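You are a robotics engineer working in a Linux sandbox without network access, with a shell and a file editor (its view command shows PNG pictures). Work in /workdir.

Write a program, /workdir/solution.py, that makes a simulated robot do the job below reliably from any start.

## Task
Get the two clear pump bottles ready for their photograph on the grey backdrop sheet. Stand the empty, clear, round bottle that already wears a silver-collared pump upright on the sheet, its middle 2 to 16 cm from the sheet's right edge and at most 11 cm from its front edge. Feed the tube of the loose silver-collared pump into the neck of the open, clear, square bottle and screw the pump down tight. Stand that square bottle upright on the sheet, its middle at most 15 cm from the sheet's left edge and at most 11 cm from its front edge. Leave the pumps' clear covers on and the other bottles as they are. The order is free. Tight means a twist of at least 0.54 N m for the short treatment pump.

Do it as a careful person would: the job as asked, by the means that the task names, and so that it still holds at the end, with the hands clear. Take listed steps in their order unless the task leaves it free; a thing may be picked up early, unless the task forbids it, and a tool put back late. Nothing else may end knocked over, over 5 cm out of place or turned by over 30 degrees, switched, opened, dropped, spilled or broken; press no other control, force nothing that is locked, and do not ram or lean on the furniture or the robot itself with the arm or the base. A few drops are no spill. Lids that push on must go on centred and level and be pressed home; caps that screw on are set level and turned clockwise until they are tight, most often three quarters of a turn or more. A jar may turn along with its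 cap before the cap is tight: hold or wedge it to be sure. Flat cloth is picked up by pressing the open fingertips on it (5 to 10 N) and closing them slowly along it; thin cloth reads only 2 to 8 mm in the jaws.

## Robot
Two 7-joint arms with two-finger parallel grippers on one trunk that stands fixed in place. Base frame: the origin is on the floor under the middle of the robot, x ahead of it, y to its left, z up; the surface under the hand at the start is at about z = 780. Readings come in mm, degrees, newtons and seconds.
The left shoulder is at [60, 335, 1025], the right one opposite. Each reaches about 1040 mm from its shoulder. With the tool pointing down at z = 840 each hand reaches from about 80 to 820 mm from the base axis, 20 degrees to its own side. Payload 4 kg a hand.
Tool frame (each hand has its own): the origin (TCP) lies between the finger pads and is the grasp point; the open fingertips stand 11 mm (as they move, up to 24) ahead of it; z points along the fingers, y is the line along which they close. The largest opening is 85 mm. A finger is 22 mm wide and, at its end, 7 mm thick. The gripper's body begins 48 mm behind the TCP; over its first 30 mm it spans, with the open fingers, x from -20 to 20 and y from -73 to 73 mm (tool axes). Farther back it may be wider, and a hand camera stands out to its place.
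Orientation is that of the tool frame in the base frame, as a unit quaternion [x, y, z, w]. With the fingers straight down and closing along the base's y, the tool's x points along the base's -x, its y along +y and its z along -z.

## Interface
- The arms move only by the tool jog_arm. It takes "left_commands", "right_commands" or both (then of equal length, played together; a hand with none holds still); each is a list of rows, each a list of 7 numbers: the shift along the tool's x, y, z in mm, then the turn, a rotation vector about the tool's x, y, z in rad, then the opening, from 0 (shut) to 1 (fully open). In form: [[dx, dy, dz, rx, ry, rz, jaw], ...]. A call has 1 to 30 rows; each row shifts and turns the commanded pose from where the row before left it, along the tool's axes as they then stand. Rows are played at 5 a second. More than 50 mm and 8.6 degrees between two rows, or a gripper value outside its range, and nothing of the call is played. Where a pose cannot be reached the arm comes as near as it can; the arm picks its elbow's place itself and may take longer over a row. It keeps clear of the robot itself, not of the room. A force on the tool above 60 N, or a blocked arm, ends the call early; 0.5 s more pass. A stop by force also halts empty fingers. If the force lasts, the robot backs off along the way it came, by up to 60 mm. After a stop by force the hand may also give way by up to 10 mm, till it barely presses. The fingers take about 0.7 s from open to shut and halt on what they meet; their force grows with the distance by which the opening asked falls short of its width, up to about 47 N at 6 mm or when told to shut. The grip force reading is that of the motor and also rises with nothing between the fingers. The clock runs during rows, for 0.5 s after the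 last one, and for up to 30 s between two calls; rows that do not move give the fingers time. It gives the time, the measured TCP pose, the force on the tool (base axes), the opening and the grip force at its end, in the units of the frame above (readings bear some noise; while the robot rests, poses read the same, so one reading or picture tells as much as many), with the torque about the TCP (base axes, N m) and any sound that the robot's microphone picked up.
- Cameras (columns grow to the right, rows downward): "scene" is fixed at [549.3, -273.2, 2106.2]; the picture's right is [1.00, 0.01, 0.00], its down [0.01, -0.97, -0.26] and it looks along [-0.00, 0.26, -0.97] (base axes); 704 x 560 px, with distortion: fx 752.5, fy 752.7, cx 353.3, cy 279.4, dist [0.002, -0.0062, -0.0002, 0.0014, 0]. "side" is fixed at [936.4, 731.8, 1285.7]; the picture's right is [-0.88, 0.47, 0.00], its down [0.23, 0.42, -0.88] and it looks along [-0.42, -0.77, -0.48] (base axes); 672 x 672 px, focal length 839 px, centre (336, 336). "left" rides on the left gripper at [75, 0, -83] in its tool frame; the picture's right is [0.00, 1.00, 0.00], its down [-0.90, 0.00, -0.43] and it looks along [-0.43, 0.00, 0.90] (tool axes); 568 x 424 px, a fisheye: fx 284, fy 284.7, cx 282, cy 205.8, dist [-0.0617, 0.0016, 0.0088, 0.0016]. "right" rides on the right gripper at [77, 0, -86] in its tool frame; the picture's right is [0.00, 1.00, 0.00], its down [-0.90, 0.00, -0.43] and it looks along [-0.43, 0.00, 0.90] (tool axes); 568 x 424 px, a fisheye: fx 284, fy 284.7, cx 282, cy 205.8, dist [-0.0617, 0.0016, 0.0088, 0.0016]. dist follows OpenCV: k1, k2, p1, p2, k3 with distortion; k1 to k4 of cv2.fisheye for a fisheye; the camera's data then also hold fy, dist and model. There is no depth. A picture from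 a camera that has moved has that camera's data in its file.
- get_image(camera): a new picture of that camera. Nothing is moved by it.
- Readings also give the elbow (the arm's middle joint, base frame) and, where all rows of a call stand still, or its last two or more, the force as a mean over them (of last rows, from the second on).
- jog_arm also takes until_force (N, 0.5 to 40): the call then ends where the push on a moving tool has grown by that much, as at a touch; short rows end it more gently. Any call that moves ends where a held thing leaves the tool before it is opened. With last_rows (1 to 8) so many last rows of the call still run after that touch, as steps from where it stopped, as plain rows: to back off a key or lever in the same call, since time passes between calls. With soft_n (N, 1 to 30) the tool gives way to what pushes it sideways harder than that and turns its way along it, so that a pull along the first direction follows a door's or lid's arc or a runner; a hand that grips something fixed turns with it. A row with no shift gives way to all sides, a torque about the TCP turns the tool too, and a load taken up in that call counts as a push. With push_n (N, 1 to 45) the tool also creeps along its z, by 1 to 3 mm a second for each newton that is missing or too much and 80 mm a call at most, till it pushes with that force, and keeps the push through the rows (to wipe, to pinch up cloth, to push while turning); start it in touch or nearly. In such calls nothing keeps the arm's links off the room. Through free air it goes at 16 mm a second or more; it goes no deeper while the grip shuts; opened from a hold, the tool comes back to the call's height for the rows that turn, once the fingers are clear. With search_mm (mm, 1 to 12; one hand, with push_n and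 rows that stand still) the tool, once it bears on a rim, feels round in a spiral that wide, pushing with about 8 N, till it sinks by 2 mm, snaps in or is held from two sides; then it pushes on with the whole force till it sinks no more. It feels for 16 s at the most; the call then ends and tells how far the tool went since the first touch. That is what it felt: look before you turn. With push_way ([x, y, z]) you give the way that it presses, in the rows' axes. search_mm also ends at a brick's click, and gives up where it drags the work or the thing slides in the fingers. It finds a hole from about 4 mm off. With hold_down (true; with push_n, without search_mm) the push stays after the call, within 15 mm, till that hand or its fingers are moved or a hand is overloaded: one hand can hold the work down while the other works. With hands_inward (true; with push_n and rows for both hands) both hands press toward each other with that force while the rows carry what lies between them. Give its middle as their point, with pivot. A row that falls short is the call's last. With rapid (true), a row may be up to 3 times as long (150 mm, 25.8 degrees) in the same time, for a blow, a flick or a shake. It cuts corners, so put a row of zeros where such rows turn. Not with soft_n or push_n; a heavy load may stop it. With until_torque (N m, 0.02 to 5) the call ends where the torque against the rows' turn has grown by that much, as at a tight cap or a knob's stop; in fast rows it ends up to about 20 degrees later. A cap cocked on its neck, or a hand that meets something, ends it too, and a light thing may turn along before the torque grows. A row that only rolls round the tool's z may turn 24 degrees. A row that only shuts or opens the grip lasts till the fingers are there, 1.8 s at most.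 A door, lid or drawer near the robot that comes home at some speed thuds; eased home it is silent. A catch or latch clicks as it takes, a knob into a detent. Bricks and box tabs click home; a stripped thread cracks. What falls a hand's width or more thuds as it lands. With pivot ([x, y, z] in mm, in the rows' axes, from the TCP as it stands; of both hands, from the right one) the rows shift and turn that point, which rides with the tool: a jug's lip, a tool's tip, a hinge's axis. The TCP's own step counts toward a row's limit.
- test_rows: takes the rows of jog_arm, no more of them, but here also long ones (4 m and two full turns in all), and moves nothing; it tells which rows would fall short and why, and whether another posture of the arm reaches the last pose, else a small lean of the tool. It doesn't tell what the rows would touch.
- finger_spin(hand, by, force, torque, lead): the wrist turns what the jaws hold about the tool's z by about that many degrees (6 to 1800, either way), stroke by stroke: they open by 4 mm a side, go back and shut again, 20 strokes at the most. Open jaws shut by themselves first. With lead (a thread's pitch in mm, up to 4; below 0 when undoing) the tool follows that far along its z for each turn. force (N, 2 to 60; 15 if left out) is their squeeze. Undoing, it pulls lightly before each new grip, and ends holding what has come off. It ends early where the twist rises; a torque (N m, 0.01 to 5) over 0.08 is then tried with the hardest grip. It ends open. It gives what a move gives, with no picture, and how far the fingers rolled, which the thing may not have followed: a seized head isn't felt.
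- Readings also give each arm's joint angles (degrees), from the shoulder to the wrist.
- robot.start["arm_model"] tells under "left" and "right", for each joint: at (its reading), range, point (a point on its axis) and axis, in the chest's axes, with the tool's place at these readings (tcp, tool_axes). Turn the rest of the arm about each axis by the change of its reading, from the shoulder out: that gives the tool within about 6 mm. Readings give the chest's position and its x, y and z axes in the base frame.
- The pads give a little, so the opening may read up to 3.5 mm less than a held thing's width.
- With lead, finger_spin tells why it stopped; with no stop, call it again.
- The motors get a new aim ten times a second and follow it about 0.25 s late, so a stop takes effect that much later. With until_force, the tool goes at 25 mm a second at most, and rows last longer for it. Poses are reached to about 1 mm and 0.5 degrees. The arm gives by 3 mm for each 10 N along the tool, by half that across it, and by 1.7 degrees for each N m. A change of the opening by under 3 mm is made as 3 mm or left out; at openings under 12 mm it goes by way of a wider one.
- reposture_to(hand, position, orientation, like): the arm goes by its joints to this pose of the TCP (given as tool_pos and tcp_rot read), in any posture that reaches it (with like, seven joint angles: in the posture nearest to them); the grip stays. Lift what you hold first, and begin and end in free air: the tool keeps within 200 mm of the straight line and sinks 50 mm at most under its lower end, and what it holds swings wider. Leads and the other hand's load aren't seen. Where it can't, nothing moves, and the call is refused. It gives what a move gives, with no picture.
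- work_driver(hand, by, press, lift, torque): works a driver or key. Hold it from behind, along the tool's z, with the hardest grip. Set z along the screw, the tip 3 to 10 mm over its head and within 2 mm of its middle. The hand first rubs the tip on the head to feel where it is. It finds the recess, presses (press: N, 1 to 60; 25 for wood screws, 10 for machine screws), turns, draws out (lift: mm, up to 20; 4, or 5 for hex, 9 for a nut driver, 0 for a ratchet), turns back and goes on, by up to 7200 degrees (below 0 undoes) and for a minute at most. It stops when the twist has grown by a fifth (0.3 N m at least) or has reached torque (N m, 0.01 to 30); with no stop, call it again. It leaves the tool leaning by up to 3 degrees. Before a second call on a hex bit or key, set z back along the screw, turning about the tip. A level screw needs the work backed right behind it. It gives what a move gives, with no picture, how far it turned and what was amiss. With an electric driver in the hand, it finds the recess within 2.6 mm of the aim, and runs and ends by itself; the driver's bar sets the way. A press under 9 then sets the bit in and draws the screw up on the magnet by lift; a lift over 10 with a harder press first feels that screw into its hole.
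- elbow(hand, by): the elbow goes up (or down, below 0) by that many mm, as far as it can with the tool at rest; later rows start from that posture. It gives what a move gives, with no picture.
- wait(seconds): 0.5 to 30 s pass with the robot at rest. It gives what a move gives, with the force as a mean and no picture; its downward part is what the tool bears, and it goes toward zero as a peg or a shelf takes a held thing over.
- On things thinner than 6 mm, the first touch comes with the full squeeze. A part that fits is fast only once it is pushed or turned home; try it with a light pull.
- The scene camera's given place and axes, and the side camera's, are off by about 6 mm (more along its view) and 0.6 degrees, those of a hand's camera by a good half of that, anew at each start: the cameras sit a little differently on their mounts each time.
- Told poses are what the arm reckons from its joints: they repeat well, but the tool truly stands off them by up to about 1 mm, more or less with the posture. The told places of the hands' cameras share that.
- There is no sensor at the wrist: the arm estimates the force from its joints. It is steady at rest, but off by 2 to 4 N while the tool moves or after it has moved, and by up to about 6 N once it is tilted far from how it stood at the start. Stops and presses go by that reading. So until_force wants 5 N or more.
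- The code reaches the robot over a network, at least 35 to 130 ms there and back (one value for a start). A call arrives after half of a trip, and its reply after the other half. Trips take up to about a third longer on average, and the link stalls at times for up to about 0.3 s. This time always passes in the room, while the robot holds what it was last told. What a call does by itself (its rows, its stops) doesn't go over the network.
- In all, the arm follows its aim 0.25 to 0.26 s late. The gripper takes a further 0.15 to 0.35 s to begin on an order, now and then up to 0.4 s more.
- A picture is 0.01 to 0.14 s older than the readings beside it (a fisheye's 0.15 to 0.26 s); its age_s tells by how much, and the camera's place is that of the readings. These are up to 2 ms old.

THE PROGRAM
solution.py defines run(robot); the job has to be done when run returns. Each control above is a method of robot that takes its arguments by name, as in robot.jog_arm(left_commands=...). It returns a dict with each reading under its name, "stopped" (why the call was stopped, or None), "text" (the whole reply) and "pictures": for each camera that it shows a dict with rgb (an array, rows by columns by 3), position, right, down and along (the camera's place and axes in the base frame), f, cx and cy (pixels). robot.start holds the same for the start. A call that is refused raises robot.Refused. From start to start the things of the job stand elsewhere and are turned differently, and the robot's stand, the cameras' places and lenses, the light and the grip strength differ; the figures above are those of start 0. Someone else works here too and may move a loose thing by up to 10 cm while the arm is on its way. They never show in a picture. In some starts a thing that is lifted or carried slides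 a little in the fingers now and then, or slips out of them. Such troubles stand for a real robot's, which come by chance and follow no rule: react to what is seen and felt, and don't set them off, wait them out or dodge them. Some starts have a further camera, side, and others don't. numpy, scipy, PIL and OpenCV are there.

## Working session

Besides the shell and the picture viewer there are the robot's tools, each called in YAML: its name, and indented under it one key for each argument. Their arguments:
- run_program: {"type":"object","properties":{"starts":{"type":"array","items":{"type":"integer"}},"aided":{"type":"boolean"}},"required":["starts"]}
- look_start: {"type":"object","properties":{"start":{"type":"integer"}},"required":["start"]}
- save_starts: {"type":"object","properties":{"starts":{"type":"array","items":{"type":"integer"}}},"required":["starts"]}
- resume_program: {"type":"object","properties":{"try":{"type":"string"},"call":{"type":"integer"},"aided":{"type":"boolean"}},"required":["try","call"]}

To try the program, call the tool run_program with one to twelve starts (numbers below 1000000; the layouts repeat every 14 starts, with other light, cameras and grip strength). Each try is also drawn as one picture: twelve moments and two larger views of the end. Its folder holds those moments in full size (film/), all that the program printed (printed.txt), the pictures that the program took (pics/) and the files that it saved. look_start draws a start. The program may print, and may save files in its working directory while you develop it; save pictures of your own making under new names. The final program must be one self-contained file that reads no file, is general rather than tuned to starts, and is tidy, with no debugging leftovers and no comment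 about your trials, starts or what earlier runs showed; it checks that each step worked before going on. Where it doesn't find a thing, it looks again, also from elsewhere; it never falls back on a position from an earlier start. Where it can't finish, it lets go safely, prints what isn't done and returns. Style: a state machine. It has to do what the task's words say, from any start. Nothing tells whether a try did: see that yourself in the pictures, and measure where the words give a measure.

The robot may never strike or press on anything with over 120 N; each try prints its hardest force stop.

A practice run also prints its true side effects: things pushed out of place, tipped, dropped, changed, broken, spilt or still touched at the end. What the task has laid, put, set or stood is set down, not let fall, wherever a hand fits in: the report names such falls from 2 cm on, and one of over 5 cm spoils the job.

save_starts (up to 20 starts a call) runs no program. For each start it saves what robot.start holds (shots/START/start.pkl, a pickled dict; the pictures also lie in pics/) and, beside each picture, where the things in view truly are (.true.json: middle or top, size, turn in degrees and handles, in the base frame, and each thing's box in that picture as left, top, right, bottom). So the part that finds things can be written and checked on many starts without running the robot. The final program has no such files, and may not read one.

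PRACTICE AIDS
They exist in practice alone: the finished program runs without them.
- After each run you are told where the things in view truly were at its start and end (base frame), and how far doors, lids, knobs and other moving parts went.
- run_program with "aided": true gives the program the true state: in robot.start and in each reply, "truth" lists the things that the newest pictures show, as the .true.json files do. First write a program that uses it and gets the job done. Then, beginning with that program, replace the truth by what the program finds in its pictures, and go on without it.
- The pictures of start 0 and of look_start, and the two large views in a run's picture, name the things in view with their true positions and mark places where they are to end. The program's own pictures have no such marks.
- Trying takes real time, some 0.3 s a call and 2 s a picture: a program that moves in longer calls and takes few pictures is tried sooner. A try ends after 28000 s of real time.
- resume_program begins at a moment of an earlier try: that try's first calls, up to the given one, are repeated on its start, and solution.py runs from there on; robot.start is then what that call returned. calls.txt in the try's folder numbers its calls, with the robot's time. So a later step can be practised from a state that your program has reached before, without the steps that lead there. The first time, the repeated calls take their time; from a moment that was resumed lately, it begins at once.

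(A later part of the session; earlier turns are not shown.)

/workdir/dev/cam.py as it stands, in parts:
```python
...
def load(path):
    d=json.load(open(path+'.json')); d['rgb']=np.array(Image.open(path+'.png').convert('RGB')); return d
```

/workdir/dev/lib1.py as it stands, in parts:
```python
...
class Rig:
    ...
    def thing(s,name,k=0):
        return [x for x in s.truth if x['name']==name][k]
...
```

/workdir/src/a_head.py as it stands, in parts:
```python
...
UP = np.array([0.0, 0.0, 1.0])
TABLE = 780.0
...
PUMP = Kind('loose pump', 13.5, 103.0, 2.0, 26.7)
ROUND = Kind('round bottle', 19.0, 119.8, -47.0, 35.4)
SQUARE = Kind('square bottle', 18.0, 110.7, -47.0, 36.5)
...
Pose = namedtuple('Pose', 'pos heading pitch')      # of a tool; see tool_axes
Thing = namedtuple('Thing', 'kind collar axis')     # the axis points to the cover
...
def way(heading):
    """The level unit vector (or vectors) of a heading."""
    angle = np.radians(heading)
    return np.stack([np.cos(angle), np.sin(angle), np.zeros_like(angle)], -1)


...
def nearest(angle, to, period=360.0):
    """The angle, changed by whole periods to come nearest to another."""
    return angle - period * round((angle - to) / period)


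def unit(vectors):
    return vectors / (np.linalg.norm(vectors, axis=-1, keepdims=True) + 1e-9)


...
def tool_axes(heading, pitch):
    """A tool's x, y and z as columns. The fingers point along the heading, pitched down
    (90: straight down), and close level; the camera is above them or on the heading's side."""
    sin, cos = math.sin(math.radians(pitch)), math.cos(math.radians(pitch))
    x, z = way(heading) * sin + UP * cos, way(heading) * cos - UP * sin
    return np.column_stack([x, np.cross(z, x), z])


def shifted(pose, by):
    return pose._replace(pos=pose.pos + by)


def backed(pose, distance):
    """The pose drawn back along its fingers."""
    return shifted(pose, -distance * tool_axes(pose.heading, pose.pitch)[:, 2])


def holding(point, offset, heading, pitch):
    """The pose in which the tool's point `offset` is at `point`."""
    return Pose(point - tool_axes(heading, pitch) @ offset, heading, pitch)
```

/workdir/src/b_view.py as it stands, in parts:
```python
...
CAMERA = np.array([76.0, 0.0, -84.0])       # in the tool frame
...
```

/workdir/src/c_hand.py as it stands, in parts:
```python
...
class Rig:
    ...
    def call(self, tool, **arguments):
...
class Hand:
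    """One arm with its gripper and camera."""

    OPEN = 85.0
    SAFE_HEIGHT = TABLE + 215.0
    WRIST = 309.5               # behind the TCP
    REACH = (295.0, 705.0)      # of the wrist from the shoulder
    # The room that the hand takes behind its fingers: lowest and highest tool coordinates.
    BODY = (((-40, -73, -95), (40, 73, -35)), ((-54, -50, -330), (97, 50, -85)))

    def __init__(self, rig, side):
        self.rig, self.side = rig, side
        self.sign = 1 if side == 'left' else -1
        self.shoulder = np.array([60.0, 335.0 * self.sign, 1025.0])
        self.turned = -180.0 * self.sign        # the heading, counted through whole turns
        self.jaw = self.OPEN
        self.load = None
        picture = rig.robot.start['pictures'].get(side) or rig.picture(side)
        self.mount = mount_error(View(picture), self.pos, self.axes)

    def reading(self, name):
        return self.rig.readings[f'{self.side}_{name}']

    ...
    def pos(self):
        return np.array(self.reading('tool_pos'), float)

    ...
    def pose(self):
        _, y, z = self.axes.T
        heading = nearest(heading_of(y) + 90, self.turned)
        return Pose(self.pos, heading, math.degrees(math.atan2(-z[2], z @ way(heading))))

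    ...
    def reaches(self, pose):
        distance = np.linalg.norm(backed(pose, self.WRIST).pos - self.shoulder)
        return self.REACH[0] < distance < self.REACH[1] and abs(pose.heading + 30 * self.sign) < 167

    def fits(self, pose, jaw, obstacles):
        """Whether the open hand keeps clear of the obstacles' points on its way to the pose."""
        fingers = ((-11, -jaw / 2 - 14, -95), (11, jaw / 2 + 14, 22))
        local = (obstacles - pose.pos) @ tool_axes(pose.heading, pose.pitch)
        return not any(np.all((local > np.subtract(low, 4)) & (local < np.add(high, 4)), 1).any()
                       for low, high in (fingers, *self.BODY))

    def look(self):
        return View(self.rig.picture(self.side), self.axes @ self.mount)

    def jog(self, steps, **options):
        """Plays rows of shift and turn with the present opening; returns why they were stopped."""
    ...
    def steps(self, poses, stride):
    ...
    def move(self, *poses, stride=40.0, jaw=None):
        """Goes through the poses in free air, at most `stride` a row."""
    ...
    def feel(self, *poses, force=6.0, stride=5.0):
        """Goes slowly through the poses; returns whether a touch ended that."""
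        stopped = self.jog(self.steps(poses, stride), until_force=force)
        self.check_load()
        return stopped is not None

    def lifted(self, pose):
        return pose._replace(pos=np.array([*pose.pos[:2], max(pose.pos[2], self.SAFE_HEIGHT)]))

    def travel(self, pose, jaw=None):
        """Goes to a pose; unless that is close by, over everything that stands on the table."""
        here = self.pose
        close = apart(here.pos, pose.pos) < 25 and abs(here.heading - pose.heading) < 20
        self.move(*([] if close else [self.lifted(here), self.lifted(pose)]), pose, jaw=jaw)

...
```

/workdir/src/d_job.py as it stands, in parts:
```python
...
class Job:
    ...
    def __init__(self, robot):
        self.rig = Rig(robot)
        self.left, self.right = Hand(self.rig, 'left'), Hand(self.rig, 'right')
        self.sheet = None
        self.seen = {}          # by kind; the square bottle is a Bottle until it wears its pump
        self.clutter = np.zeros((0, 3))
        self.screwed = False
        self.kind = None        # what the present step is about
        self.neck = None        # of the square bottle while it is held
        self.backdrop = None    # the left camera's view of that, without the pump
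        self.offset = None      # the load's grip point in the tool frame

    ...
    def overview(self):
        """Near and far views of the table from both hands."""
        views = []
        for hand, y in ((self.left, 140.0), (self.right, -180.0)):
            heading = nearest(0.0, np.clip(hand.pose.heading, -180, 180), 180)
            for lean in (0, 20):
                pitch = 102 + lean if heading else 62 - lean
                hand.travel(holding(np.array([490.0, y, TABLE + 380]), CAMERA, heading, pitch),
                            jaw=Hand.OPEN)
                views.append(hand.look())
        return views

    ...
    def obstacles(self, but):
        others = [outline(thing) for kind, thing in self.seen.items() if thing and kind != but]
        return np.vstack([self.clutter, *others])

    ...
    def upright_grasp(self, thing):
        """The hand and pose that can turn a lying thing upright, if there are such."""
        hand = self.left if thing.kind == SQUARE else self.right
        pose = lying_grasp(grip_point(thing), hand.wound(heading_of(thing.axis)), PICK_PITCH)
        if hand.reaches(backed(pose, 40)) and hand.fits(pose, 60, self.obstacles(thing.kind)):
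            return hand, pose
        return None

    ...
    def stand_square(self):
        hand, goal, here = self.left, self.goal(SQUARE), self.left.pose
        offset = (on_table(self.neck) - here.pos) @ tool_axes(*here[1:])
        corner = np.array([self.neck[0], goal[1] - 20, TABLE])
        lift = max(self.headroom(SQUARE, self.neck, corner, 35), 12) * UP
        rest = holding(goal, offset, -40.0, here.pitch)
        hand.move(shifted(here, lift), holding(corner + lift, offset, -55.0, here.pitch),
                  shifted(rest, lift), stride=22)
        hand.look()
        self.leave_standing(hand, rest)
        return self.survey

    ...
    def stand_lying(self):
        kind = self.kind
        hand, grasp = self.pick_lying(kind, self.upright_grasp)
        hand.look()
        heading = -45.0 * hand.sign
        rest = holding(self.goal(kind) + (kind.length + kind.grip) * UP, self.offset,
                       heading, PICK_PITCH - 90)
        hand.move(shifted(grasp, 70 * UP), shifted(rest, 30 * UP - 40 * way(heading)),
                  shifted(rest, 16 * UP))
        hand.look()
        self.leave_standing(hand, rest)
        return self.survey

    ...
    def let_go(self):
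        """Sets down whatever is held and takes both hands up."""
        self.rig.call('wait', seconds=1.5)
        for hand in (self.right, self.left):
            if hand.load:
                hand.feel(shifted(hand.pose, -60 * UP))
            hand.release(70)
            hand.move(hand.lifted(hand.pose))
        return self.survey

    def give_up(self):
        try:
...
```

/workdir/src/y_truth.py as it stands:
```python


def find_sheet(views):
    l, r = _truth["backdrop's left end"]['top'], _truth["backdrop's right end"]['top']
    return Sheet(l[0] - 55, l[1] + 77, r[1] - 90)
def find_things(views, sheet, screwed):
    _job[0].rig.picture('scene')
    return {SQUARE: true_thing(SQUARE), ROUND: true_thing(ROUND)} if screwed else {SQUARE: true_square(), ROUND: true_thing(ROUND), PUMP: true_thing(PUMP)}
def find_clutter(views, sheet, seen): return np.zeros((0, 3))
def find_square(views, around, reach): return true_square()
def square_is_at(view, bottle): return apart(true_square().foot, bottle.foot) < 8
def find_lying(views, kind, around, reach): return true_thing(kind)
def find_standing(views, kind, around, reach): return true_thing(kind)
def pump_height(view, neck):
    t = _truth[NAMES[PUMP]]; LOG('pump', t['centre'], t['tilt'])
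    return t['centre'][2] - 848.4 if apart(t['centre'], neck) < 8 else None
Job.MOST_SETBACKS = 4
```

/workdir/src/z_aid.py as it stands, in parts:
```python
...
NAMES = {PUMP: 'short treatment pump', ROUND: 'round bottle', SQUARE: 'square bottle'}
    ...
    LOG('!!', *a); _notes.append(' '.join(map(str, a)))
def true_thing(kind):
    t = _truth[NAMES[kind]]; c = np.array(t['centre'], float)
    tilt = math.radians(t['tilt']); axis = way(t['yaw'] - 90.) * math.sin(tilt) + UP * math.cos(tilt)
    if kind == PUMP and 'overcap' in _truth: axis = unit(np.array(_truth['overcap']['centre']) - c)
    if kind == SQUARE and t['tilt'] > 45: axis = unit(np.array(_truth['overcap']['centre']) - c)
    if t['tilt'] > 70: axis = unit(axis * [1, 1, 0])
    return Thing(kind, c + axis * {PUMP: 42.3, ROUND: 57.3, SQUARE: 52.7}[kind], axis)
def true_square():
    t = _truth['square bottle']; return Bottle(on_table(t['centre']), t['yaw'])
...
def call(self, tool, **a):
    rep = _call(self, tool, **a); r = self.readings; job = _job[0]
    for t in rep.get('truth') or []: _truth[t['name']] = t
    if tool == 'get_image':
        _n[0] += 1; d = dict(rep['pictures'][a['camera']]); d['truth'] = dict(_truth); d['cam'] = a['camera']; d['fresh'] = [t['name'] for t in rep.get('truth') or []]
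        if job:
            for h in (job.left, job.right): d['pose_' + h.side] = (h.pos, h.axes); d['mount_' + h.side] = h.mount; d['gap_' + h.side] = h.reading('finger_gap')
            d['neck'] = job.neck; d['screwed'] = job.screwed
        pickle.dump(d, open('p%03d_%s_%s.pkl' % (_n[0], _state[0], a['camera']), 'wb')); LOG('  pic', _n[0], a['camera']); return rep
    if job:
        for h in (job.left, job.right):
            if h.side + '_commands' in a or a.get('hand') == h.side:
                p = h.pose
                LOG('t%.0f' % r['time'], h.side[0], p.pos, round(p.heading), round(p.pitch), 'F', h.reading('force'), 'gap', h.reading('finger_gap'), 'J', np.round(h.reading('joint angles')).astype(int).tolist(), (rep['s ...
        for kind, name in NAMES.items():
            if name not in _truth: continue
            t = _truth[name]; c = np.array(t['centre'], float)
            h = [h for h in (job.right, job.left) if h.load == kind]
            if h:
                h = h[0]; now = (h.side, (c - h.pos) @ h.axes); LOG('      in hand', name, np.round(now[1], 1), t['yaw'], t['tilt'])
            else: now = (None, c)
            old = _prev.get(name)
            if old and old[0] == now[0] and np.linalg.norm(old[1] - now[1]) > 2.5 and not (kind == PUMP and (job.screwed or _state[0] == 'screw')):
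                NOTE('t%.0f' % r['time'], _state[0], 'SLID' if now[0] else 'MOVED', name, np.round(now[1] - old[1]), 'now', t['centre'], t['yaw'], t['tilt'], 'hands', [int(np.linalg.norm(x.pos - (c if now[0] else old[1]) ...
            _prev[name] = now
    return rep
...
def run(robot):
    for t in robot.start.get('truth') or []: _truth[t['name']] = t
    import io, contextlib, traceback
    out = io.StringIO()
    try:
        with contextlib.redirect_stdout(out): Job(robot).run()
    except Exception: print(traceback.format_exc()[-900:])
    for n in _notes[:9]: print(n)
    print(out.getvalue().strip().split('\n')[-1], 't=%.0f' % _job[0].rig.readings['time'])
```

run_program:
  starts: [1,2]
  aided: true

```text
start 1: the program ran to its end; ended at 125 s after 88 calls; force stops 0; side effects: none; picture: runs/010_start1/film.png
truly, at the start (base frame, mm): round bottle middle [758.0, -84.0, 799.0], turned 103.0 degrees; backdrop's right end top [718.0, -215.0, 780.0], turned -90.0 degrees; square bottle middle [573.0, 49.0, 838.0], turned 141.0 degrees; backdrop's left end top [718.0, 218.0, 780.0], turned -90.0 degrees; overcap middle [487.0, -154.0, 793.0], turned -90.0 degrees; clear square bottle pump head middle [485.0, -154.0, 793.0], slid to -0.0 (shut 0.0, open 5.0); short treatment pump middle [553.0, -154.0, 793.0], turned -90.0 degrees; round bottle middle [717.0, 61.0, 799.0], turned 2.0 degrees; round bottle middle [755.0, 61.0, 799.0], turned 2.0 degrees
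truly, at the end (base frame, mm): round bottle middle [758.0, -84.0, 799.0], turned 103.0 degrees; backdrop's right end top [718.0, -215.0, 780.0], turned -90.0 degrees; square bottle middle [562.0, 30.0, 838.0], turned 110.0 degrees; backdrop's left end top [718.0, 218.0, 780.0], turned -90.0 degrees; short treatment pump middle [547.0, -143.0, 794.0], turned -67.0 degrees; overcap middle [487.0, -169.0, 794.0], turned -67.0 degrees; clear square bottle pump head middle [485.0, -170.0, 794.0], slid to -0.0 (shut 0.0, open 5.0); round bottle middle [717.0, 61.0, 799.0], turned 2.0 degrees; round bottle middle [755.0, 61.0, 799.0], turned 2.0 degrees; round bottle middle [793.0, 62.0, 799.0], turned 1.0 degrees; round bottle middle [830.0, 64.0, 799.0], turned -179.0 degrees; treatment pump middle [768.0, -81.0, 799.0], turned 103.0 degrees; clear round bottle pump head middle [839.0, -65.0, 799.0], slid to -0.0 (shut 0.0, open 5.0); overcap middle [837.0, -66.0, 799.0], turned 103.0 degrees; slim bottle middle [795.0, 360.0, 854.0], turned -90.0 degrees
truly, parts that move: clear square bottle pump head slides from 0 (shut) to 5 (open) mm: -0 at the start, -0 to -0 on the way, -0 at the end; brown slim bottle pump head slides from 0 (shut) to 5 (open) mm: -0 at the start, -0 to -0 on the way, -0 at the end; clear round bottle pump head slides from 0 (shut) to 5 (open) mm: -0 at the start, -0 to -0 on the way, -0 at the end
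t49 fetch_pump SETBACK the right hand missed the loose pump
t52 let_go MOVED short treatment pump [-6. 13.  0.] now [547.0, -143.0, 794.0] -67.0 90 hands [195, 51]
t56 let_go SETBACK the right hand fell short
t78 fetch_square SETBACK the left hand fell short
t88 survey MOVED round bottle [-37.  -2.   0.] now [793.0, 62.0, 799.0] 1.0 90 hands [451, 478]
t90 survey MOVED round bottle [37.  2.  0.] now [830.0, 64.0, 799.0] -179.0 90 hands [390, 452]
t99 fetch_square SETBACK the left hand fell short
t119 fetch_square SETBACK the left hand fell short
Not done. t=125

start 2: the program ran to its end; ended at 141 s after 101 calls; force stops 0; side effects: none; picture: runs/010_start2/film.png
truly, at the start (base frame, mm): round bottle middle [758.0, -84.0, 799.0], turned 103.0 degrees; backdrop's right end top [718.0, -215.0, 780.0], turned -90.0 degrees; square bottle middle [550.0, 62.0, 838.0], turned 9.0 degrees; backdrop's left end top [718.0, 218.0, 780.0], turned -90.0 degrees; clear square bottle pump head middle [485.0, -171.0, 794.0], slid to -0.0 (shut 0.0, open 5.0); overcap middle [487.0, -171.0, 794.0], turned -89.0 degrees; short treatment pump middle [553.0, -171.0, 794.0], turned -89.0 degrees; overcap middle [827.0, -497.0, 927.0], turned -90.0 degrees; clear lotion sample bottle pump head middle [827.0, -497.0, 929.0], slid to -0.0 (shut 0.0, open 5.0)
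truly, at the end (base frame, mm): round bottle middle [758.0, -84.0, 799.0], turned 103.0 degrees; backdrop's right end top [718.0, -215.0, 780.0], turned -90.0 degrees; square bottle middle [562.0, 30.0, 838.0], turned 18.0 degrees; backdrop's left end top [718.0, 218.0, 780.0], turned -90.0 degrees; short treatment pump middle [553.0, -169.0, 794.0], turned 110.0 degrees; clear square bottle pump head middle [489.0, -192.0, 794.0], slid to -0.0 (shut 0.0, open 5.0); overcap middle [491.0, -191.0, 794.0], turned 110.0 degrees; round bottle middle [717.0, 61.0, 799.0], turned 2.0 degrees; round bottle middle [755.0, 61.0, 799.0], turned 2.0 degrees; round bottle middle [793.0, 62.0, 799.0], turned 1.0 degrees; round bottle middle [830.0, 64.0, 799.0], turned -179.0 degrees; treatment pump middle [768.0, -81.0, 799.0], turned 103.0 degrees; clear round bottle pump head middle [839.0, -65.0, 799.0], slid to -0.0 (shut 0.0, open 5.0); overcap middle [837.0, -66.0, 799.0], turned 103.0 degrees; slim bottle middle [795.0, 360.0, 854.0], turned -90.0 degrees
truly, parts that move: clear square bottle pump head slides from 0 (shut) to 5 (open) mm: -0 at the start, -0 to -0 on the way, -0 at the end; clear lotion sample bottle pump head slides from 0 (shut) to 5 (open) mm: -0 at the start, -0 to -0 on the way, -0 at the end; brown slim bottle pump head slides from 0 (shut) to 5 (open) mm: -0 at the start, -0 to -0 on the way, -0 at the end; clear round bottle pump head slides from 0 (shut) to 5 (open) mm: -0 at the start, -0 to -0 on the way, -0 at the end
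t48 fetch_pump SETBACK the right hand missed the loose pump
t75 fetch_square SETBACK the left hand fell short
t84 survey MOVED round bottle [-37.  -2.   0.] now [793.0, 62.0, 799.0] 1.0 90 hands [452, 478]
t86 survey MOVED round bottle [37.  2.  0.] now [830.0, 64.0, 799.0] -179.0 90 hands [390, 452]
t95 fetch_square SETBACK the left hand fell short
t115 fetch_square SETBACK the left hand fell short
t124 survey MOVED round bottle [-37.  -2.   0.] now [793.0, 62.0, 799.0] 1.0 90 hands [452, 479]
t126 survey MOVED round bottle [37.  2.  0.] now [830.0, 64.0, 799.0] -179.0 90 hands [390, 453]
t135 fetch_square SETBACK the left hand fell short
Not done. t=141
```

```bash
cd /workdir; grep -v -E "in hand|pic" runs/010_start1/log.txt | cut -c1-170 | head -62
```

```text
== survey
t3 l [ 581.5  139.6 1093.3] -180 102 F [-0.1, 0.6, -1.1] gap 85.1 J [3, 29, -35, 65, 23, 80, 144]   
t4 l [ 599.1  140.  1129.9] -180 122 F [-0.3, -0.3, -1.5] gap 85.1 J [3, 18, -34, 81, 32, 59, 136]   
t6 r [ 581.7 -179.6 1092.6] 180 102 F [-0.5, -1.5, 2.1] gap 85.1 J [-15, 37, -67, 68, 42, 86, 136]   
t8 r [ 599.  -180.4 1130.2] 180 122 F [-0.7, -1.4, 0.1] gap 85.1 J [-23, 26, -71, 84, 50, 66, 128]   
== fetch_square
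t12 l [572.9  49.4 929.5] -129 90 F [0.3, -0.1, -0.5] gap 70.4 J [17, 45, -25, 64, 18, 74, 89]   
t13 l [572.6  48.6 908.3] -129 90 F [-0.2, 0.8, 0.1] gap 70.4 J [17, 46, -25, 66, 19, 71, 88]   
t15 l [573.7  49.1 867.6] -129 90 F [-0.5, 0.2, -0.2] gap 70.4 J [17, 49, -24, 69, 20, 66, 88]   
t17 l [573.8  48.9 868. ] -129 90 F [-0.5, 0.2, -0.2] gap 36.5 J [17, 49, -24, 69, 20, 66, 88]   
t19 l [563.1  29.9 876. ] -160 90 F [-0.7, 1.5, -0.2] gap 36.5 J [16, 50, -31, 69, 25, 68, 112]   
t21 l [562.9  30.6 867.9] -160 90 F [-0.8, 0.4, 0.8] gap 36.5 J [16, 50, -31, 70, 26, 67, 112] stopped in row 5 (left hand): the force on the tool changed by as much as w
t22 l [562.9  30.7 867.9] -160 90 F [-0.6, 0.3, 0.2] gap 70.4 J [16, 50, -31, 70, 26, 67, 112]   
t23 l [563.   29.3 943.9] -160 90 F [1.2, 0.9, -0.6] gap 70.4 J [16, 46, -33, 62, 24, 78, 115]   
== hold_square
t28 l [544.4  83.  849.8] -69 10 F [-2.1, -0.1, 2.2] gap 70.4 J [-50, 100, -73, 115, -10, 2, 117]   
t29 l [560.5  34.5 834.2] -70 10 F [-1.9, 0.8, 1.0] gap 70.4 J [-42, 103, -74, 110, -9, -1, 117]   
t31 l [560.4  34.8 834.3] -70 10 F [-1.9, 0.9, 1.1] gap 35.8 J [-42, 103, -74, 110, -9, -1, 117]   
== fetch_pump
t36 r [ 557.3 -149.2 1044.2] 33 102 F [0.5, -1.5, 0.6] gap 60.5 J [8, 45, -36, 47, 24, 105, 0]   
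t39 r [ 532.8 -129.5  907.3] -51 90 F [0.4, -1.3, 1.4] gap 60.5 J [12, 36, -17, 84, 11, 62, -83]   
t43 r [ 524.  -163.8  906.9] 17 90 F [0.5, -0.5, 0.8] gap 60.5 J [0, 37, -33, 88, 22, 61, -20]   
t45 r [ 611.1 -136.   837. ] 17 110 F [2.4, 0.7, -1.1] gap 60.2 J [12, 68, -26, 37, 21, 98, -10]   
t47 r [ 599.9 -139.7  807.1] 17 110 F [1.8, 0.0, -0.3] gap 60.5 J [10, 68, -28, 44, 23, 92, -12]   
t49 r [ 599.8 -139.3  807.3] 17 110 F [2.0, -0.6, -1.2] gap 3.2 J [11, 68, -28, 44, 23, 92, -13]   
!! t49 fetch_pump SETBACK the right hand missed the loose pump
== let_go
t52 r [ 599.8 -139.3  807.3] 17 110 F [2.1, -0.5, -1.2] gap 70.4 J [11, 68, -28, 44, 23, 93, -13]   
!! t52 let_go MOVED short treatment pump [-6. 13.  0.] now [547.0, -143.0, 794.0] -67.0 90 hands [195, 51]
t56 r [ 599.1 -139.2  987.4] 17 110 F [0.5, -1.0, 0.4] gap 70.4 J [19, 60, -2, 22, 1, 118, -2]   
!! t56 let_go SETBACK the right hand fell short
== let_go
t58 r [ 599.  -139.3  987.1] 17 110 F [0.5, -1.1, 0.3] gap 70.4 J [19, 60, -2, 22, 1, 118, -2]   
t59 r [ 597.2 -140.4  994.8] 17 109 F [1.3, -1.1, 0.6] gap 70.4 J [19, 59, 1, 23, -2, 118, -2]   
t60 l [560.1  34.7 834.4] -70 10 F [-1.5, -0.1, 1.7] gap 35.8 J [-43, 103, -74, 111, -8, -1, 117] stopped in row 2 (left hand): the force on the tool changed by as much a
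t62 l [560.1  34.7 834.4] -70 10 F [-1.5, -0.2, 1.7] gap 70.1 J [-43, 103, -74, 111, -8, -1, 117]   
t64 l [560.1  34.6 995.2] -70 10 F [-1.6, 0.4, 0.8] gap 70.1 J [-42, 81, -83, 115, -18, -1, 102]   
== survey
t67 l [ 462.8  140.  1050.1] 0 62 F [-1.0, 0.5, -1.0] gap 85.1 J [-28, 23, -85, 107, -128, -63, 104]   
t69 l [ 501.7  140.  1047.1] 0 42 F [-2.0, 0.4, -0.9] gap 85.1 J [-17, 14, -69, 121, -101, -47, 78]   
t72 r [ 462.3 -179.7 1050.8] 0 62 F [-0.1, -0.9, -0.6] gap 85.1 J [32, 1, 2, 112, 19, 44, -41]   
t74 r [ 501.2 -180.  1046.5] 0 42 F [-1.4, -0.2, 0.0] gap 85.1 J [35, 2, 0, 126, 70, 28, -94]   
== fetch_square
t78 l [ 530.8   87.4 1021.9] -76 64 F [-0.2, 1.1, 0.0] gap 70.1 J [-9, 86, -140, 88, -90, -114, 175]   
t78 l [ 530.7   87.3 1022.9] -76 64 F [-0.6, 0.8, 0.2] gap 70.1 J [-9, 86, -140, 88, -91, -114, 175]   
!! t78 fetch_square SETBACK the left hand fell short
== let_go
t82 r [ 501.2 -180.1 1046.7] 0 42 F [-1.3, -1.1, -0.7] gap 70.4 J [35, 2, 0, 126, 70, 28, -94]   
t83 r [ 501.3 -180.1 1046.7] 0 42 F [-1.2, -1.1, -0.7] gap 70.4 J [35, 2, 0, 126, 70, 28, -94]   
t84 l [ 530.7   87.3 1022.9] -76 64 F [-0.6, 0.8, 0.1] gap 70.1 J [-9, 86, -140, 88, -91, -114, 175]   
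t85 l [ 530.7   87.3 1022.9] -76 64 F [-0.5, 0.8, 0.1] gap 70.1 J [-9, 86, -140, 88, -91, -114, 175]   
== survey
t88 l [ 462.1  140.4 1050.1] 0 62 F [-1.0, 0.2, -1.1] gap 85.1 J [-19, 51, -111, 108, -105, -97, 86]   
!! t88 survey MOVED round bottle [-37.  -2.   0.] now [793.0, 62.0, 799.0] 1.0 90 hands [451, 478]
t90 l [ 501.5  140.1 1046.6] 0 42 F [-0.2, 0.9, -0.4] gap 85.1 J [-18, 49, -104, 121, -86, -93, 73]   
!! t90 survey MOVED round bottle [37.  2.  0.] now [830.0, 64.0, 799.0] -179.0 90 hands [390, 452]
t92 r [ 462.9 -180.4 1050.6] 0 62 F [0.2, -0.6, -1.8] gap 85.1 J [32, 1, 2, 112, 20, 44, -41]   
t94 r [ 501.5 -179.5 1047.2] 0 42 F [-0.3, -1.4, -1.8] gap 85.1 J [34, 1, 0, 126, 68, 27, -91]   
== fetch_square
t98 l [ 528.8   87.4 1021.6] -76 65 F [-0.2, 2.2, 1.0] gap 70.1 J [-7, 87, -142, 88, -89, -117, 175]   
t99 l [ 527.8   87.4 1021.5] -76 65 F [-1.0, 1.5, 0.5] gap 70.1 J [-7, 87, -142, 88, -89, -117, 175]   
!! t99 fetch_square SETBACK the left hand fell short
```

```bash
cd /workdir/src; python3 - <<'E'
import pickle,glob
seen=set()
for f in sorted(glob.glob('/workdir/runs/009_start3/*.pkl')):
    for t in pickle.load(open(f,'rb'))['truth']:
        k=(t['name'],str(t.get('size')))
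        if k not in seen: seen.add(k); print(k,t.get('centre'))
E
python3 - <<'E'
s=open('/workdir/src/c_hand.py').read()
s=s.replace('''        distance = np.linalg.norm(backed(pose, self.WRIST).pos - self.shoulder)
        return self.REACH[0] < distance < self.REACH[1] and abs(pose.heading + 30 * self.sign) < 167
''','''        line = backed(pose, self.WRIST).pos - self.shoulder
        distance = np.linalg.norm(line)
        if not self.REACH[0] < distance < self.REACH[1] or abs(pose.heading + 30 * self.sign) > 167:
            return False
        slack = math.acos((distance ** 2 + self.FOREARM ** 2 - self.UPPER_ARM ** 2)
                          / (2 * distance * self.FOREARM))
        bend = math.acos(line @ tool_axes(pose.heading, pose.pitch)[:, 2] / distance)
        return math.degrees(bend - slack) < 110
''')
s=s.replace('''    WRIST = 309.5               # behind the TCP
''','''    UPPER_ARM, FOREARM = 421.0, 314.0
    WRIST = 309.5               # behind the TCP
''')
s=s.replace('''        return pose._replace(pos=np.array([*pose.pos[:2], max(pose.pos[2], self.SAFE_HEIGHT)]))
''','''        """The pose at a safe height, drawn in toward the shoulder if it must be."""
        if pose.pos[2] >= self.SAFE_HEIGHT:
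            return pose
        high = Pose(np.array([*pose.pos[:2], self.SAFE_HEIGHT]), pose.heading, min(pose.pitch, 90))
        inward = unit((self.shoulder - pose.pos) * [1, 1, 0])
        drawn_in = (shifted(high, distance * inward) for distance in range(0, 160, 10))
        return next(filter(self.reaches, drawn_in), high)

    def go_home(self, pose):
        """Goes to a high pose and there takes a posture like that of the start."""
        if self.reading('joint angles')[5] < 30 or abs(self.reading('joint angles')[4]) > 70:
            here = self.lifted(self.pose)
            self.jog(self.steps([here, Pose(pose.pos - [80, 0, 30], here.heading, 70.0)], 40))
            turn = Rotation.from_matrix(tool_axes(pose.heading, pose.pitch)).as_quat()
            self.rig.call('reposture_to', hand=self.side, position=pose.pos.tolist(),
                          orientation=turn.tolist(), like=self.posture)
            self.turned = pose.heading
        self.travel(pose, jaw=self.OPEN)
''')
s=s.replace('''        self.load = None
        picture''','''        self.load = None
        self.posture = list(self.reading('joint angles'))
        picture''')
open('/workdir/src/c_hand.py','w').write(s)
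s=open('/workdir/src/d_job.py').read()
s=s.replace('''            heading = nearest(0.0, np.clip(hand.pose.heading, -180, 180), 180)
            for lean in (0, 20):
                pitch = 102 + lean if heading else 62 - lean
                hand.travel(holding(np.array([490.0, y, TABLE + 380]), CAMERA, heading, pitch),
                            jaw=Hand.OPEN)
                views.append(hand.look())
''','''            near, far = (holding(np.array([490.0, y, TABLE + 380]), CAMERA, -180.0 * hand.sign, pitch)
                         for pitch in (102.0, 122.0))
            hand.go_home(near)
            views.append(hand.look())
            hand.move(far)
            views.append(hand.look())
''')
s=s.replace("if hand.reaches(backed(pose, 40)) and hand.fits(pose, 60, self.obstacles(thing.kind)):","if hand.reaches(shifted(pose, 60 * UP)) and hand.fits(pose, 60, self.obstacles(thing.kind)):")
s=s.replace("hand.move(shifted(grasp, 70 * UP), shifted(rest, 30","hand.move(shifted(grasp, 60 * UP), shifted(rest, 30")
s=s.replace('''            if hand.load:
                hand.feel(shifted(hand.pose, -60 * UP))
''','''            if hand.load and not (hand is self.left and self.neck is not None):
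                hand.feel(shifted(hand.pose, -60 * UP))
''').replace('''            hand.move(hand.lifted(hand.pose))
        return self.survey
''','''            hand.move(hand.lifted(hand.pose))
        self.neck = None
        return self.survey
''').replace('''        hand.move(shifted(here, lift), holding(corner''','''        self.neck = None
        hand.move(shifted(here, lift), holding(corner''')
open('/workdir/src/d_job.py','w').write(s)
E
```

```text
('round bottle', '[38.0, 38.0, 125.0]') [808.0, -134.0, 799.0]
("backdrop's right end", '[140.0, 104.0]') None
('square bottle', '[36.0, 36.0, 116.0]') [611.0, 15.0, 838.0]
("backdrop's left end", '[136.0, 104.0]') None
('overcap', '[22.0, 22.0, 27.0]') [537.0, -221.0, 794.0]
('clear square bottle pump head', 'None') [535.0, -221.0, 794.0]
('short treatment pump', '[27.0, 27.0, 123.0]') [603.0, -221.0, 794.0]
('treatment pump', '[27.0, 27.0, 132.0]') [818.0, -131.0, 799.0]
('clear round bottle pump head', 'None') [889.0, -115.0, 799.0]
('slim bottle', '[33.0, 33.0, 148.0]') [845.0, 310.0, 854.0]
('drip tray', '[228.0, 228.0, 21.0]') [825.0, -495.0, 791.0]
('large bottle', '[51.0, 51.0, 164.0]') [950.0, 315.0, 862.0]
('medium treatment pump', '[27.0, 27.0, 155.0]') [840.0, 445.0, 864.0]
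('clear lotion sample bottle pump head', 'None') [877.0, -547.0, 929.0]
('lotion sample bottle', '[38.0, 38.0, 125.0]') [877.0, -547.0, 846.0]
('sample scale', '[150.0, 192.0, 30.0]') [1096.0, -470.0, 795.0]
('scale tare key', 'None') [1024.0, -520.0, 803.0]
('small beaker', '[44.0, 43.0, 56.0]') [865.0, -675.0, 808.0]
```

```bash
cd /workdir/src; python3 - <<'E'
s=open('z_aid.py').read()
a=s.index('def true_thing'); b=s.index('def true_square')
s=s[:a]+'''def take_truth(ts):
    for t in ts or []:
        if t['name'] == 'round bottle':
            p = [x for x in ts if x['name'] == 'treatment pump']
            if p and np.linalg.norm(np.subtract(p[0]['centre'], t['centre'])) > 16: continue
            if not p and (t is not [x for x in ts if x['name'] == 'round bottle'][0] or ('round bottle' in _truth and min(abs(t['yaw'] - y) for y in (1, 2, -179)) < 2)): continue
        _truth[t['name']] = t
def true_thing(kind):
    t = _truth[NAMES[kind]]; c = np.array(t['centre'], float)
    tilt = math.radians(t['tilt']); axis = way(t['yaw'] - 90.) * math.sin(tilt) + UP * math.cos(tilt)
    head = _truth.get('clear round bottle pump head' if kind == ROUND else 'clear square bottle pump head')
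    if head and t['tilt'] > 20 and 60 < np.linalg.norm(np.array(head['centre']) - c) < 90: axis = unit(np.array(head['centre']) - c)
    if t['tilt'] > 70: axis = unit(axis * [1, 1, 0])
    return Thing(kind, c + axis * {PUMP: 42.3, ROUND: 57.3, SQUARE: 52.7}[kind], axis)
'''+s[b:]
s=s.replace("    for t in rep.get('truth') or []: _truth[t['name']] = t\n","    take_truth(rep.get('truth'))\n").replace("    for t in robot.start.get('truth') or []: _truth[t['name']] = t\n","    take_truth(robot.start.get('truth'))\n")
open('z_aid.py','w').write(s)
E
cat a_head.py b_view.py c_hand.py d_job.py y_truth.py z_aid.py > ../solution.py; python3 -c "
import ast;ast.parse(open('/workdir/solution.py').read())"
```

```text
(no output)
```

run_program:
  starts: [1,2,4]
  aided: true

```text
start 1: the program ran to its end; ended at 257 s after 145 calls; force stops 0; side effects: none; picture: runs/011_start1/film.png
truly, at the start (base frame, mm): round bottle middle [758.0, -84.0, 799.0], turned 103.0 degrees; backdrop's right end top [718.0, -215.0, 780.0], turned -90.0 degrees; square bottle middle [573.0, 49.0, 838.0], turned 141.0 degrees; backdrop's left end top [718.0, 218.0, 780.0], turned -90.0 degrees; overcap middle [487.0, -154.0, 793.0], turned -90.0 degrees; clear square bottle pump head middle [485.0, -154.0, 793.0], slid to -0.0 (shut 0.0, open 5.0); short treatment pump middle [553.0, -154.0, 793.0], turned -90.0 degrees; round bottle middle [717.0, 61.0, 799.0], turned 2.0 degrees; round bottle middle [755.0, 61.0, 799.0], turned 2.0 degrees
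truly, at the end (base frame, mm): round bottle middle [758.0, -84.0, 799.0], turned 103.0 degrees; backdrop's right end top [718.0, -215.0, 780.0], turned -90.0 degrees; square bottle middle [717.0, 218.0, 838.0], turned 140.0 degrees; backdrop's left end top [718.0, 218.0, 780.0], turned -90.0 degrees; treatment pump middle [768.0, -81.0, 799.0], turned 103.0 degrees; overcap middle [717.0, 218.0, 915.0], turned -39.0 degrees; clear square bottle pump head middle [717.0, 218.0, 917.0], slid to -0.0 (shut 0.0, open 5.0); clear round bottle pump head middle [839.0, -65.0, 799.0], slid to -0.0 (shut 0.0, open 5.0); overcap middle [837.0, -66.0, 799.0], turned 103.0 degrees; short treatment pump middle [717.0, 218.0, 849.0], turned -39.0 degrees; round bottle middle [717.0, 61.0, 799.0], turned 2.0 degrees; round bottle middle [755.0, 61.0, 799.0], turned 2.0 degrees; round bottle middle [793.0, 62.0, 799.0], turned 1.0 degrees; round bottle middle [830.0, 64.0, 799.0], turned -179.0 degrees; drip tray middle [775.0, -445.0, 791.0], turned -90.0 degrees; slim bottle middle [795.0, 360.0, 854.0], turned -90.0 degrees
truly, parts that move: clear square bottle pump head slides from 0 (shut) to 5 (open) mm: -0 at the start, -0 to -0 on the way, -0 at the end; brown slim bottle pump head slides from 0 (shut) to 5 (open) mm: -0 at the start, -0 to -0 on the way, -0 at the end; clear round bottle pump head slides from 0 (shut) to 5 (open) mm: -0 at the start, -0 to -0 on the way, -0 at the end; clear lotion sample bottle pump head slides from 0 (shut) to 5 (open) mm: -0 at the start, -0 to -0 on the way, -0 at the end
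t167 move_lying SETBACK the right hand fell short
t187 move_lying SETBACK the right hand fell short
t208 move_lying SETBACK the right hand fell short
t229 move_lying SETBACK the right hand fell short
t251 move_lying SETBACK the right hand fell short
Not done. t=257

start 2: the program ran to its end; ended at 248 s after 142 calls; force stops 0; side effects: none; picture: runs/011_start2/film.png
truly, at the start (base frame, mm): round bottle middle [758.0, -84.0, 799.0], turned 103.0 degrees; backdrop's right end top [718.0, -215.0, 780.0], turned -90.0 degrees; square bottle middle [550.0, 62.0, 838.0], turned 9.0 degrees; backdrop's left end top [718.0, 218.0, 780.0], turned -90.0 degrees; clear square bottle pump head middle [485.0, -171.0, 794.0], slid to -0.0 (shut 0.0, open 5.0); overcap middle [487.0, -171.0, 794.0], turned -89.0 degrees; short treatment pump middle [553.0, -171.0, 794.0], turned -89.0 degrees; overcap middle [827.0, -497.0, 927.0], turned -90.0 degrees; clear lotion sample bottle pump head middle [827.0, -497.0, 929.0], slid to -0.0 (shut 0.0, open 5.0)
truly, at the end (base frame, mm): round bottle middle [758.0, -84.0, 799.0], turned 103.0 degrees; backdrop's right end top [718.0, -215.0, 780.0], turned -90.0 degrees; square bottle middle [718.0, 218.0, 838.0], turned 50.0 degrees; backdrop's left end top [718.0, 218.0, 780.0], turned -90.0 degrees; treatment pump middle [768.0, -81.0, 799.0], turned 103.0 degrees; overcap middle [718.0, 218.0, 915.0], turned -102.0 degrees; clear square bottle pump head middle [718.0, 218.0, 917.0], slid to -0.0 (shut 0.0, open 5.0); clear round bottle pump head middle [839.0, -65.0, 799.0], slid to -0.0 (shut 0.0, open 5.0); overcap middle [837.0, -66.0, 799.0], turned 103.0 degrees; short treatment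 pump middle [718.0, 218.0, 849.0], turned -102.0 degrees; round bottle middle [717.0, 61.0, 799.0], turned 2.0 degrees; round bottle middle [755.0, 61.0, 799.0], turned 2.0 degrees; round bottle middle [793.0, 62.0, 799.0], turned 1.0 degrees; round bottle middle [830.0, 64.0, 799.0], turned -179.0 degrees; drip tray middle [775.0, -445.0, 791.0], turned -90.0 degrees; slim bottle middle [795.0, 360.0, 854.0], turned -90.0 degrees
truly, parts that move: clear square bottle pump head slides from 0 (shut) to 5 (open) mm: -0 at the start, -0 to -0 on the way, -0 at the end; clear lotion sample bottle pump head slides from 0 (shut) to 5 (open) mm: -0 at the start, -0 to -0 on the way, -0 at the end; brown slim bottle pump head slides from 0 (shut) to 5 (open) mm: -0 at the start, -0 to -0 on the way, -0 at the end; clear round bottle pump head slides from 0 (shut) to 5 (open) mm: -0 at the start, -0 to -0 on the way, -0 at the end
t53 feed_tube SLID short treatment pump [-1. -0. -3.] now [558.0, 28.0, 870.0] 44.0 3 hands [36, 48]
t156 move_lying SETBACK the right hand fell short
t177 move_lying SETBACK the right hand fell short
t199 move_lying SETBACK the right hand fell short
t220 move_lying SETBACK the right hand fell short
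t242 move_lying SETBACK the right hand fell short
Not done. t=248

start 4: the program ran to its end; ended at 250 s after 142 calls; force stops 0; side effects: none; picture: runs/011_start4/film.png
truly, at the start (base frame, mm): round bottle middle [808.0, -84.0, 799.0], turned 103.0 degrees; backdrop's right end top [768.0, -215.0, 780.0], turned -90.0 degrees; square bottle middle [594.0, 42.0, 838.0], turned -5.0 degrees; backdrop's left end top [768.0, 218.0, 780.0], turned -90.0 degrees; overcap middle [537.0, -154.0, 793.0], turned -90.0 degrees; clear square bottle pump head middle [535.0, -154.0, 793.0], slid to -0.0 (shut 0.0, open 5.0); short treatment pump middle [603.0, -154.0, 793.0], turned -90.0 degrees; round bottle middle [767.0, 61.0, 799.0], turned 2.0 degrees
truly, at the end (base frame, mm): round bottle middle [808.0, -84.0, 799.0], turned 103.0 degrees; backdrop's right end top [768.0, -215.0, 780.0], turned -90.0 degrees; square bottle middle [768.0, 219.0, 838.0], turned 50.0 degrees; backdrop's left end top [768.0, 218.0, 780.0], turned -90.0 degrees; treatment pump middle [818.0, -81.0, 799.0], turned 103.0 degrees; overcap middle [768.0, 219.0, 915.0], turned -40.0 degrees; clear square bottle pump head middle [768.0, 219.0, 917.0], slid to -0.0 (shut 0.0, open 5.0); clear round bottle pump head middle [889.0, -65.0, 799.0], slid to -0.0 (shut 0.0, open 5.0); overcap middle [887.0, -66.0, 799.0], turned 103.0 degrees; short treatment pump middle [768.0, 219.0, 849.0], turned -40.0 degrees; round bottle middle [767.0, 61.0, 799.0], turned 2.0 degrees; round bottle middle [805.0, 61.0, 799.0], turned 2.0 degrees; round bottle middle [843.0, 62.0, 799.0], turned 1.0 degrees; round bottle middle [880.0, 64.0, 799.0], turned -179.0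 degrees; drip tray middle [825.0, -445.0, 791.0], turned -90.0 degrees; overcap middle [877.0, -497.0, 927.0], turned -90.0 degrees
truly, parts that move: clear square bottle pump head slides from 0 (shut) to 5 (open) mm: -0 at the start, -0 to -0 on the way, -0 at the end; clear round bottle pump head slides from 0 (shut) to 5 (open) mm: -0 at the start, -0 to -0 on the way, -0 at the end; clear lotion sample bottle pump head slides from 0 (shut) to 5 (open) mm: -0 at the start, -0 to -0 on the way, -0 at the end
t157 move_lying SETBACK the right hand fell short
t178 move_lying SETBACK the right hand fell short
t200 move_lying SETBACK the right hand fell short
t222 move_lying SETBACK the right hand fell short
t243 move_lying SETBACK the right hand fell short
Not done. t=250
```

```bash
cd /workdir; grep -v -E "pic" runs/011_start2/log.txt | cut -c1-160 | sed -n '/== fetch_pump/,/== let_go/p' | head -90
```

```text
== fetch_pump
t32 r [ 583.8 -170.5  907.2] 180 90 F [0.0, -0.2, -0.7] gap 60.5 J [-10, 51, -57, 76, 42, 75, 133]   
      in hand square bottle [4.4 1.1 3.4] 20.0 0
t34 r [ 492.  -171.6  837.8] 180 110 F [-2.6, 0.2, 0.2] gap 60.5 J [-3, 35, -40, 119, 69, 34, 92]   
      in hand square bottle [4.4 0.8 3.5] 20.0 0
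t36 r [ 504.7 -170.3  806.9] 180 110 F [-1.4, -0.8, -0.2] gap 60.5 J [0, 39, -36, 118, 76, 31, 85]   
      in hand square bottle [4.4 0.9 3.4] 20.0 0
t38 r [ 504.7 -170.4  807.1] 180 110 F [-1.4, -0.8, -0.1] gap 27.3 J [0, 39, -36, 119, 76, 31, 85]   
      in hand square bottle [4.4 0.9 3.4] 20.0 0
t42 r [ 556.   -98.8 1014.8] 63 29 F [-0.6, -0.6, 0.2] gap 27.3 J [-47, 49, -74, 115, -26, 8, 85]   
      in hand short treatment pump [-40.    0.4  28.6] 66.0 9
      in hand square bottle [4.4 0.7 3.4] 20.0 0
t44 r [ 561.   -89.9 1031.6] 50 20 F [-1.9, -0.6, -0.1] gap 27.3 J [-46, 58, -85, 127, -22, -23, 80]   
      in hand short treatment pump [-40.   -0.4  29.5] 54.0 0
      in hand square bottle [4.4 0.8 3.5] 20.0 0
== feed_tube
t45 r [ 551.2   23.  1022. ] 30 20 F [-2.2, -0.6, 1.2] gap 26.9 J [-5, 46, -68, 127, -36, -64, 55]   
      in hand short treatment pump [-40.7  -0.6  28.5] 38.0 0
      in hand square bottle [4.7 0.8 3.6] 20.0 0
tip [ 5.9  2.1 12. ] [ 0.5  2.4 12. ] 0.91 0.64
t47 r [545.6  18.9 999.5] 30 20 F [-1.2, 0.3, 0.6] gap 26.9 J [-3, 49, -66, 130, -33, -68, 53]   
      in hand short treatment pump [-41.2   0.5  28.7] 38.0 0
      in hand square bottle [4.6 0.6 3.2] 20.0 0
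tip [  0.    0.  -12.2] [ -1.6   0.2 -12.2] 1.08 0.67
t48 r [ 546.    17.5 1011.5] 30 20 F [-0.8, 0.5, -0.2] gap 26.2 J [-4, 47, -68, 129, -34, -66, 54]   
      in hand short treatment pump [-40.3  -0.1  28.2] 43.0 0
      in hand square bottle [4.6 0.6 3.3] 20.0 0
t53 r [550.1  23.1 918. ] 29 21 F [-1.1, -1.0, 0.3] gap 26.2 J [3, 62, -58, 130, -22, -79, 50]   
      in hand short treatment pump [-41.7  -0.4  25.5] 44.0 3
!! t53 feed_tube SLID short treatment pump [-1. -0. -3.] now [558.0, 28.0, 870.0] 44.0 3 hands [36, 48]
      in hand square bottle [4.6 0.6 3.2] 20.0 0
t58 r [551.5  23.5 900.8] 30 20 F [-3.9, 0.5, 0.5] gap 26.2 J [4, 64, -55, 130, -18, -81, 48] stopped in row 3 (right hand): it sank and bears again, or is held
      in hand short treatment pump [-41.1   0.5  27.2] 44.0 0
      in hand square bottle [4.4 0.2 4.3] 20.0 0
t59 r [551.5  23.5 900.8] 30 19 F [-3.2, 0.2, -0.8] gap 50.0 J [4, 64, -55, 130, -18, -81, 48]   
      in hand square bottle [ 4.3 -0.   3.6] 20.0 0
t65 r [562.   30.2 965.8] 120 90 F [-0.5, 1.5, -0.4] gap 50.0 J [38, 46, 5, 51, -4, 83, 86]   
      in hand square bottle [4.3 0.2 3.6] 20.0 0
== screw
t66 r [562.1  29.8 965.9] 120 90 F [-0.7, 1.7, -0.5] gap 50.0 J [38, 46, 5, 51, -4, 83, 86]   
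      in hand square bottle [4.3 0.2 3.6] 20.0 0
pump [562.0, 30.0, 853.0] 0
t67 r [560.4  29.6 912. ] 120 90 F [-0.9, -1.0, -0.9] gap 47.2 J [38, 48, 6, 57, -5, 75, 87]   
      in hand square bottle [4.3 0.1 3.5] 20.0 0
t69 r [561.   29.8 911.8] 120 90 F [0.7, -0.2, -0.6] gap 26.2 J [38, 48, 6, 57, -5, 75, 88]   
      in hand square bottle [4.5 0.8 4. ] 20.0 0
t114 r [560.9  30.2 907.5] 1 90 F [0.1, 1.1, -1.0] gap 39.5 J [41, 49, 13, 58, -10, 75, -28] the twist at the wrist rose to the torque asked for  515.0
      in hand square bottle [4.3 0.2 3.6] 20.0 0
t115 r [560.9  30.2 907.5] 1 90 F [0.1, 1.2, -1.0] gap 48.3 J [41, 49, 13, 58, -10, 75, -28]   
      in hand square bottle [4.3 0.1 3.5] 20.0 0
t116 r [561.1  29.5 978.2] 1 90 F [-0.5, 0.5, -1.6] gap 48.3 J [40, 46, 13, 49, -10, 85, -29]   
      in hand square bottle [4.3 0.1 3.5] 20.0 0
pump [562.0, 30.0, 848.0] 0
t119 r [ 501.3 -169.4 1031.3] 20 90 F [-0.9, -0.3, -1.6] gap 48.3 J [26, 23, 10, 80, -4, 77, 4]   
      in hand square bottle [4.3 0.1 3.5] 20.0 0
== stand_square
t123 l [715.2 221.1 846.4] -40 10 F [-0.8, 1.7, 1.5] gap 36.0 J [-54, 105, -80, 105, -4, -13, 108]   
      in hand square bottle [4.3 0.6 3.4] 50.0 0
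t125 l [714.8 221.  834.7] -40 10 F [-0.3, 1.8, 4.4] gap 36.0 J [-54, 106, -80, 104, -2, -14, 109] stopped in row 7 (left hand): the force on the tool changed b
      in hand square bottle [5.  0.2 3.5] 50.0 0
t126 l [715.1 220.8 834.7] -40 10 F [-0.1, 1.8, 2.8] gap 70.0 J [-54, 106, -80, 104, -2, -14, 109]   
t128 l [661.6 265.6 849.4] -40 10 F [1.6, 0.4, 3.0] gap 70.0 J [-64, 104, -77, 113, -1, -12, 108]   
== survey
t132 l [ 502.6  141.2 1063.8] -40 70 F [1.5, 1.4, 1.5] gap 70.0 J [3, 12, -18, 94, -4, 56, 20]   
t139 l [ 582.3  139.7 1094. ] -180 102 F [1.0, 0.4, 0.7] gap 70.0 J [1, 30, -41, 65, 26, 81, 143]   
t140 l [ 581.6  140.6 1093.1] -180 102 F [-0.3, 0.4, 1.5] gap 85.0 J [1, 31, -40, 65, 27, 82, 142]   
t142 l [ 598.   139.8 1129.6] -180 122 F [-1.0, -0.7, 0.6] gap 85.0 J [-1, 19, -39, 81, 34, 60, 135]   
t147 r [ 574.3 -179.5 1087.7] 165 101 F [-1.4, 0.9, -1.9] gap 85.0 J [8, 26, -21, 68, 16, 79, 137]   
t149 r [ 582.  -180.5 1094.3] 180 102 F [-1.1, 0.1, -1.2] gap 85.0 J [3, 25, -25, 69, 16, 77, 153]   
t150 r [ 598.7 -179.1 1128.3] 180 122 F [-2.1, 0.2, -1.1] gap 85.0 J [4, 14, -23, 84, 23, 55, 146]   
== move_lying
t154 r [ 664.6 -133.1 1052.1] 85 98 F [-0.4, 1.5, -1.3] gap 60.5 J [21, 62, -5, 3, 14, 118, 67]   
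t156 r [ 667.7 -128.4  937.8] 63 92 F [-1.9, 0.7, -1.6] gap 60.5 J [18, 49, -6, 51, 10, 78, 39]   
!! t156 move_lying SETBACK the right hand fell short
== let_go
```

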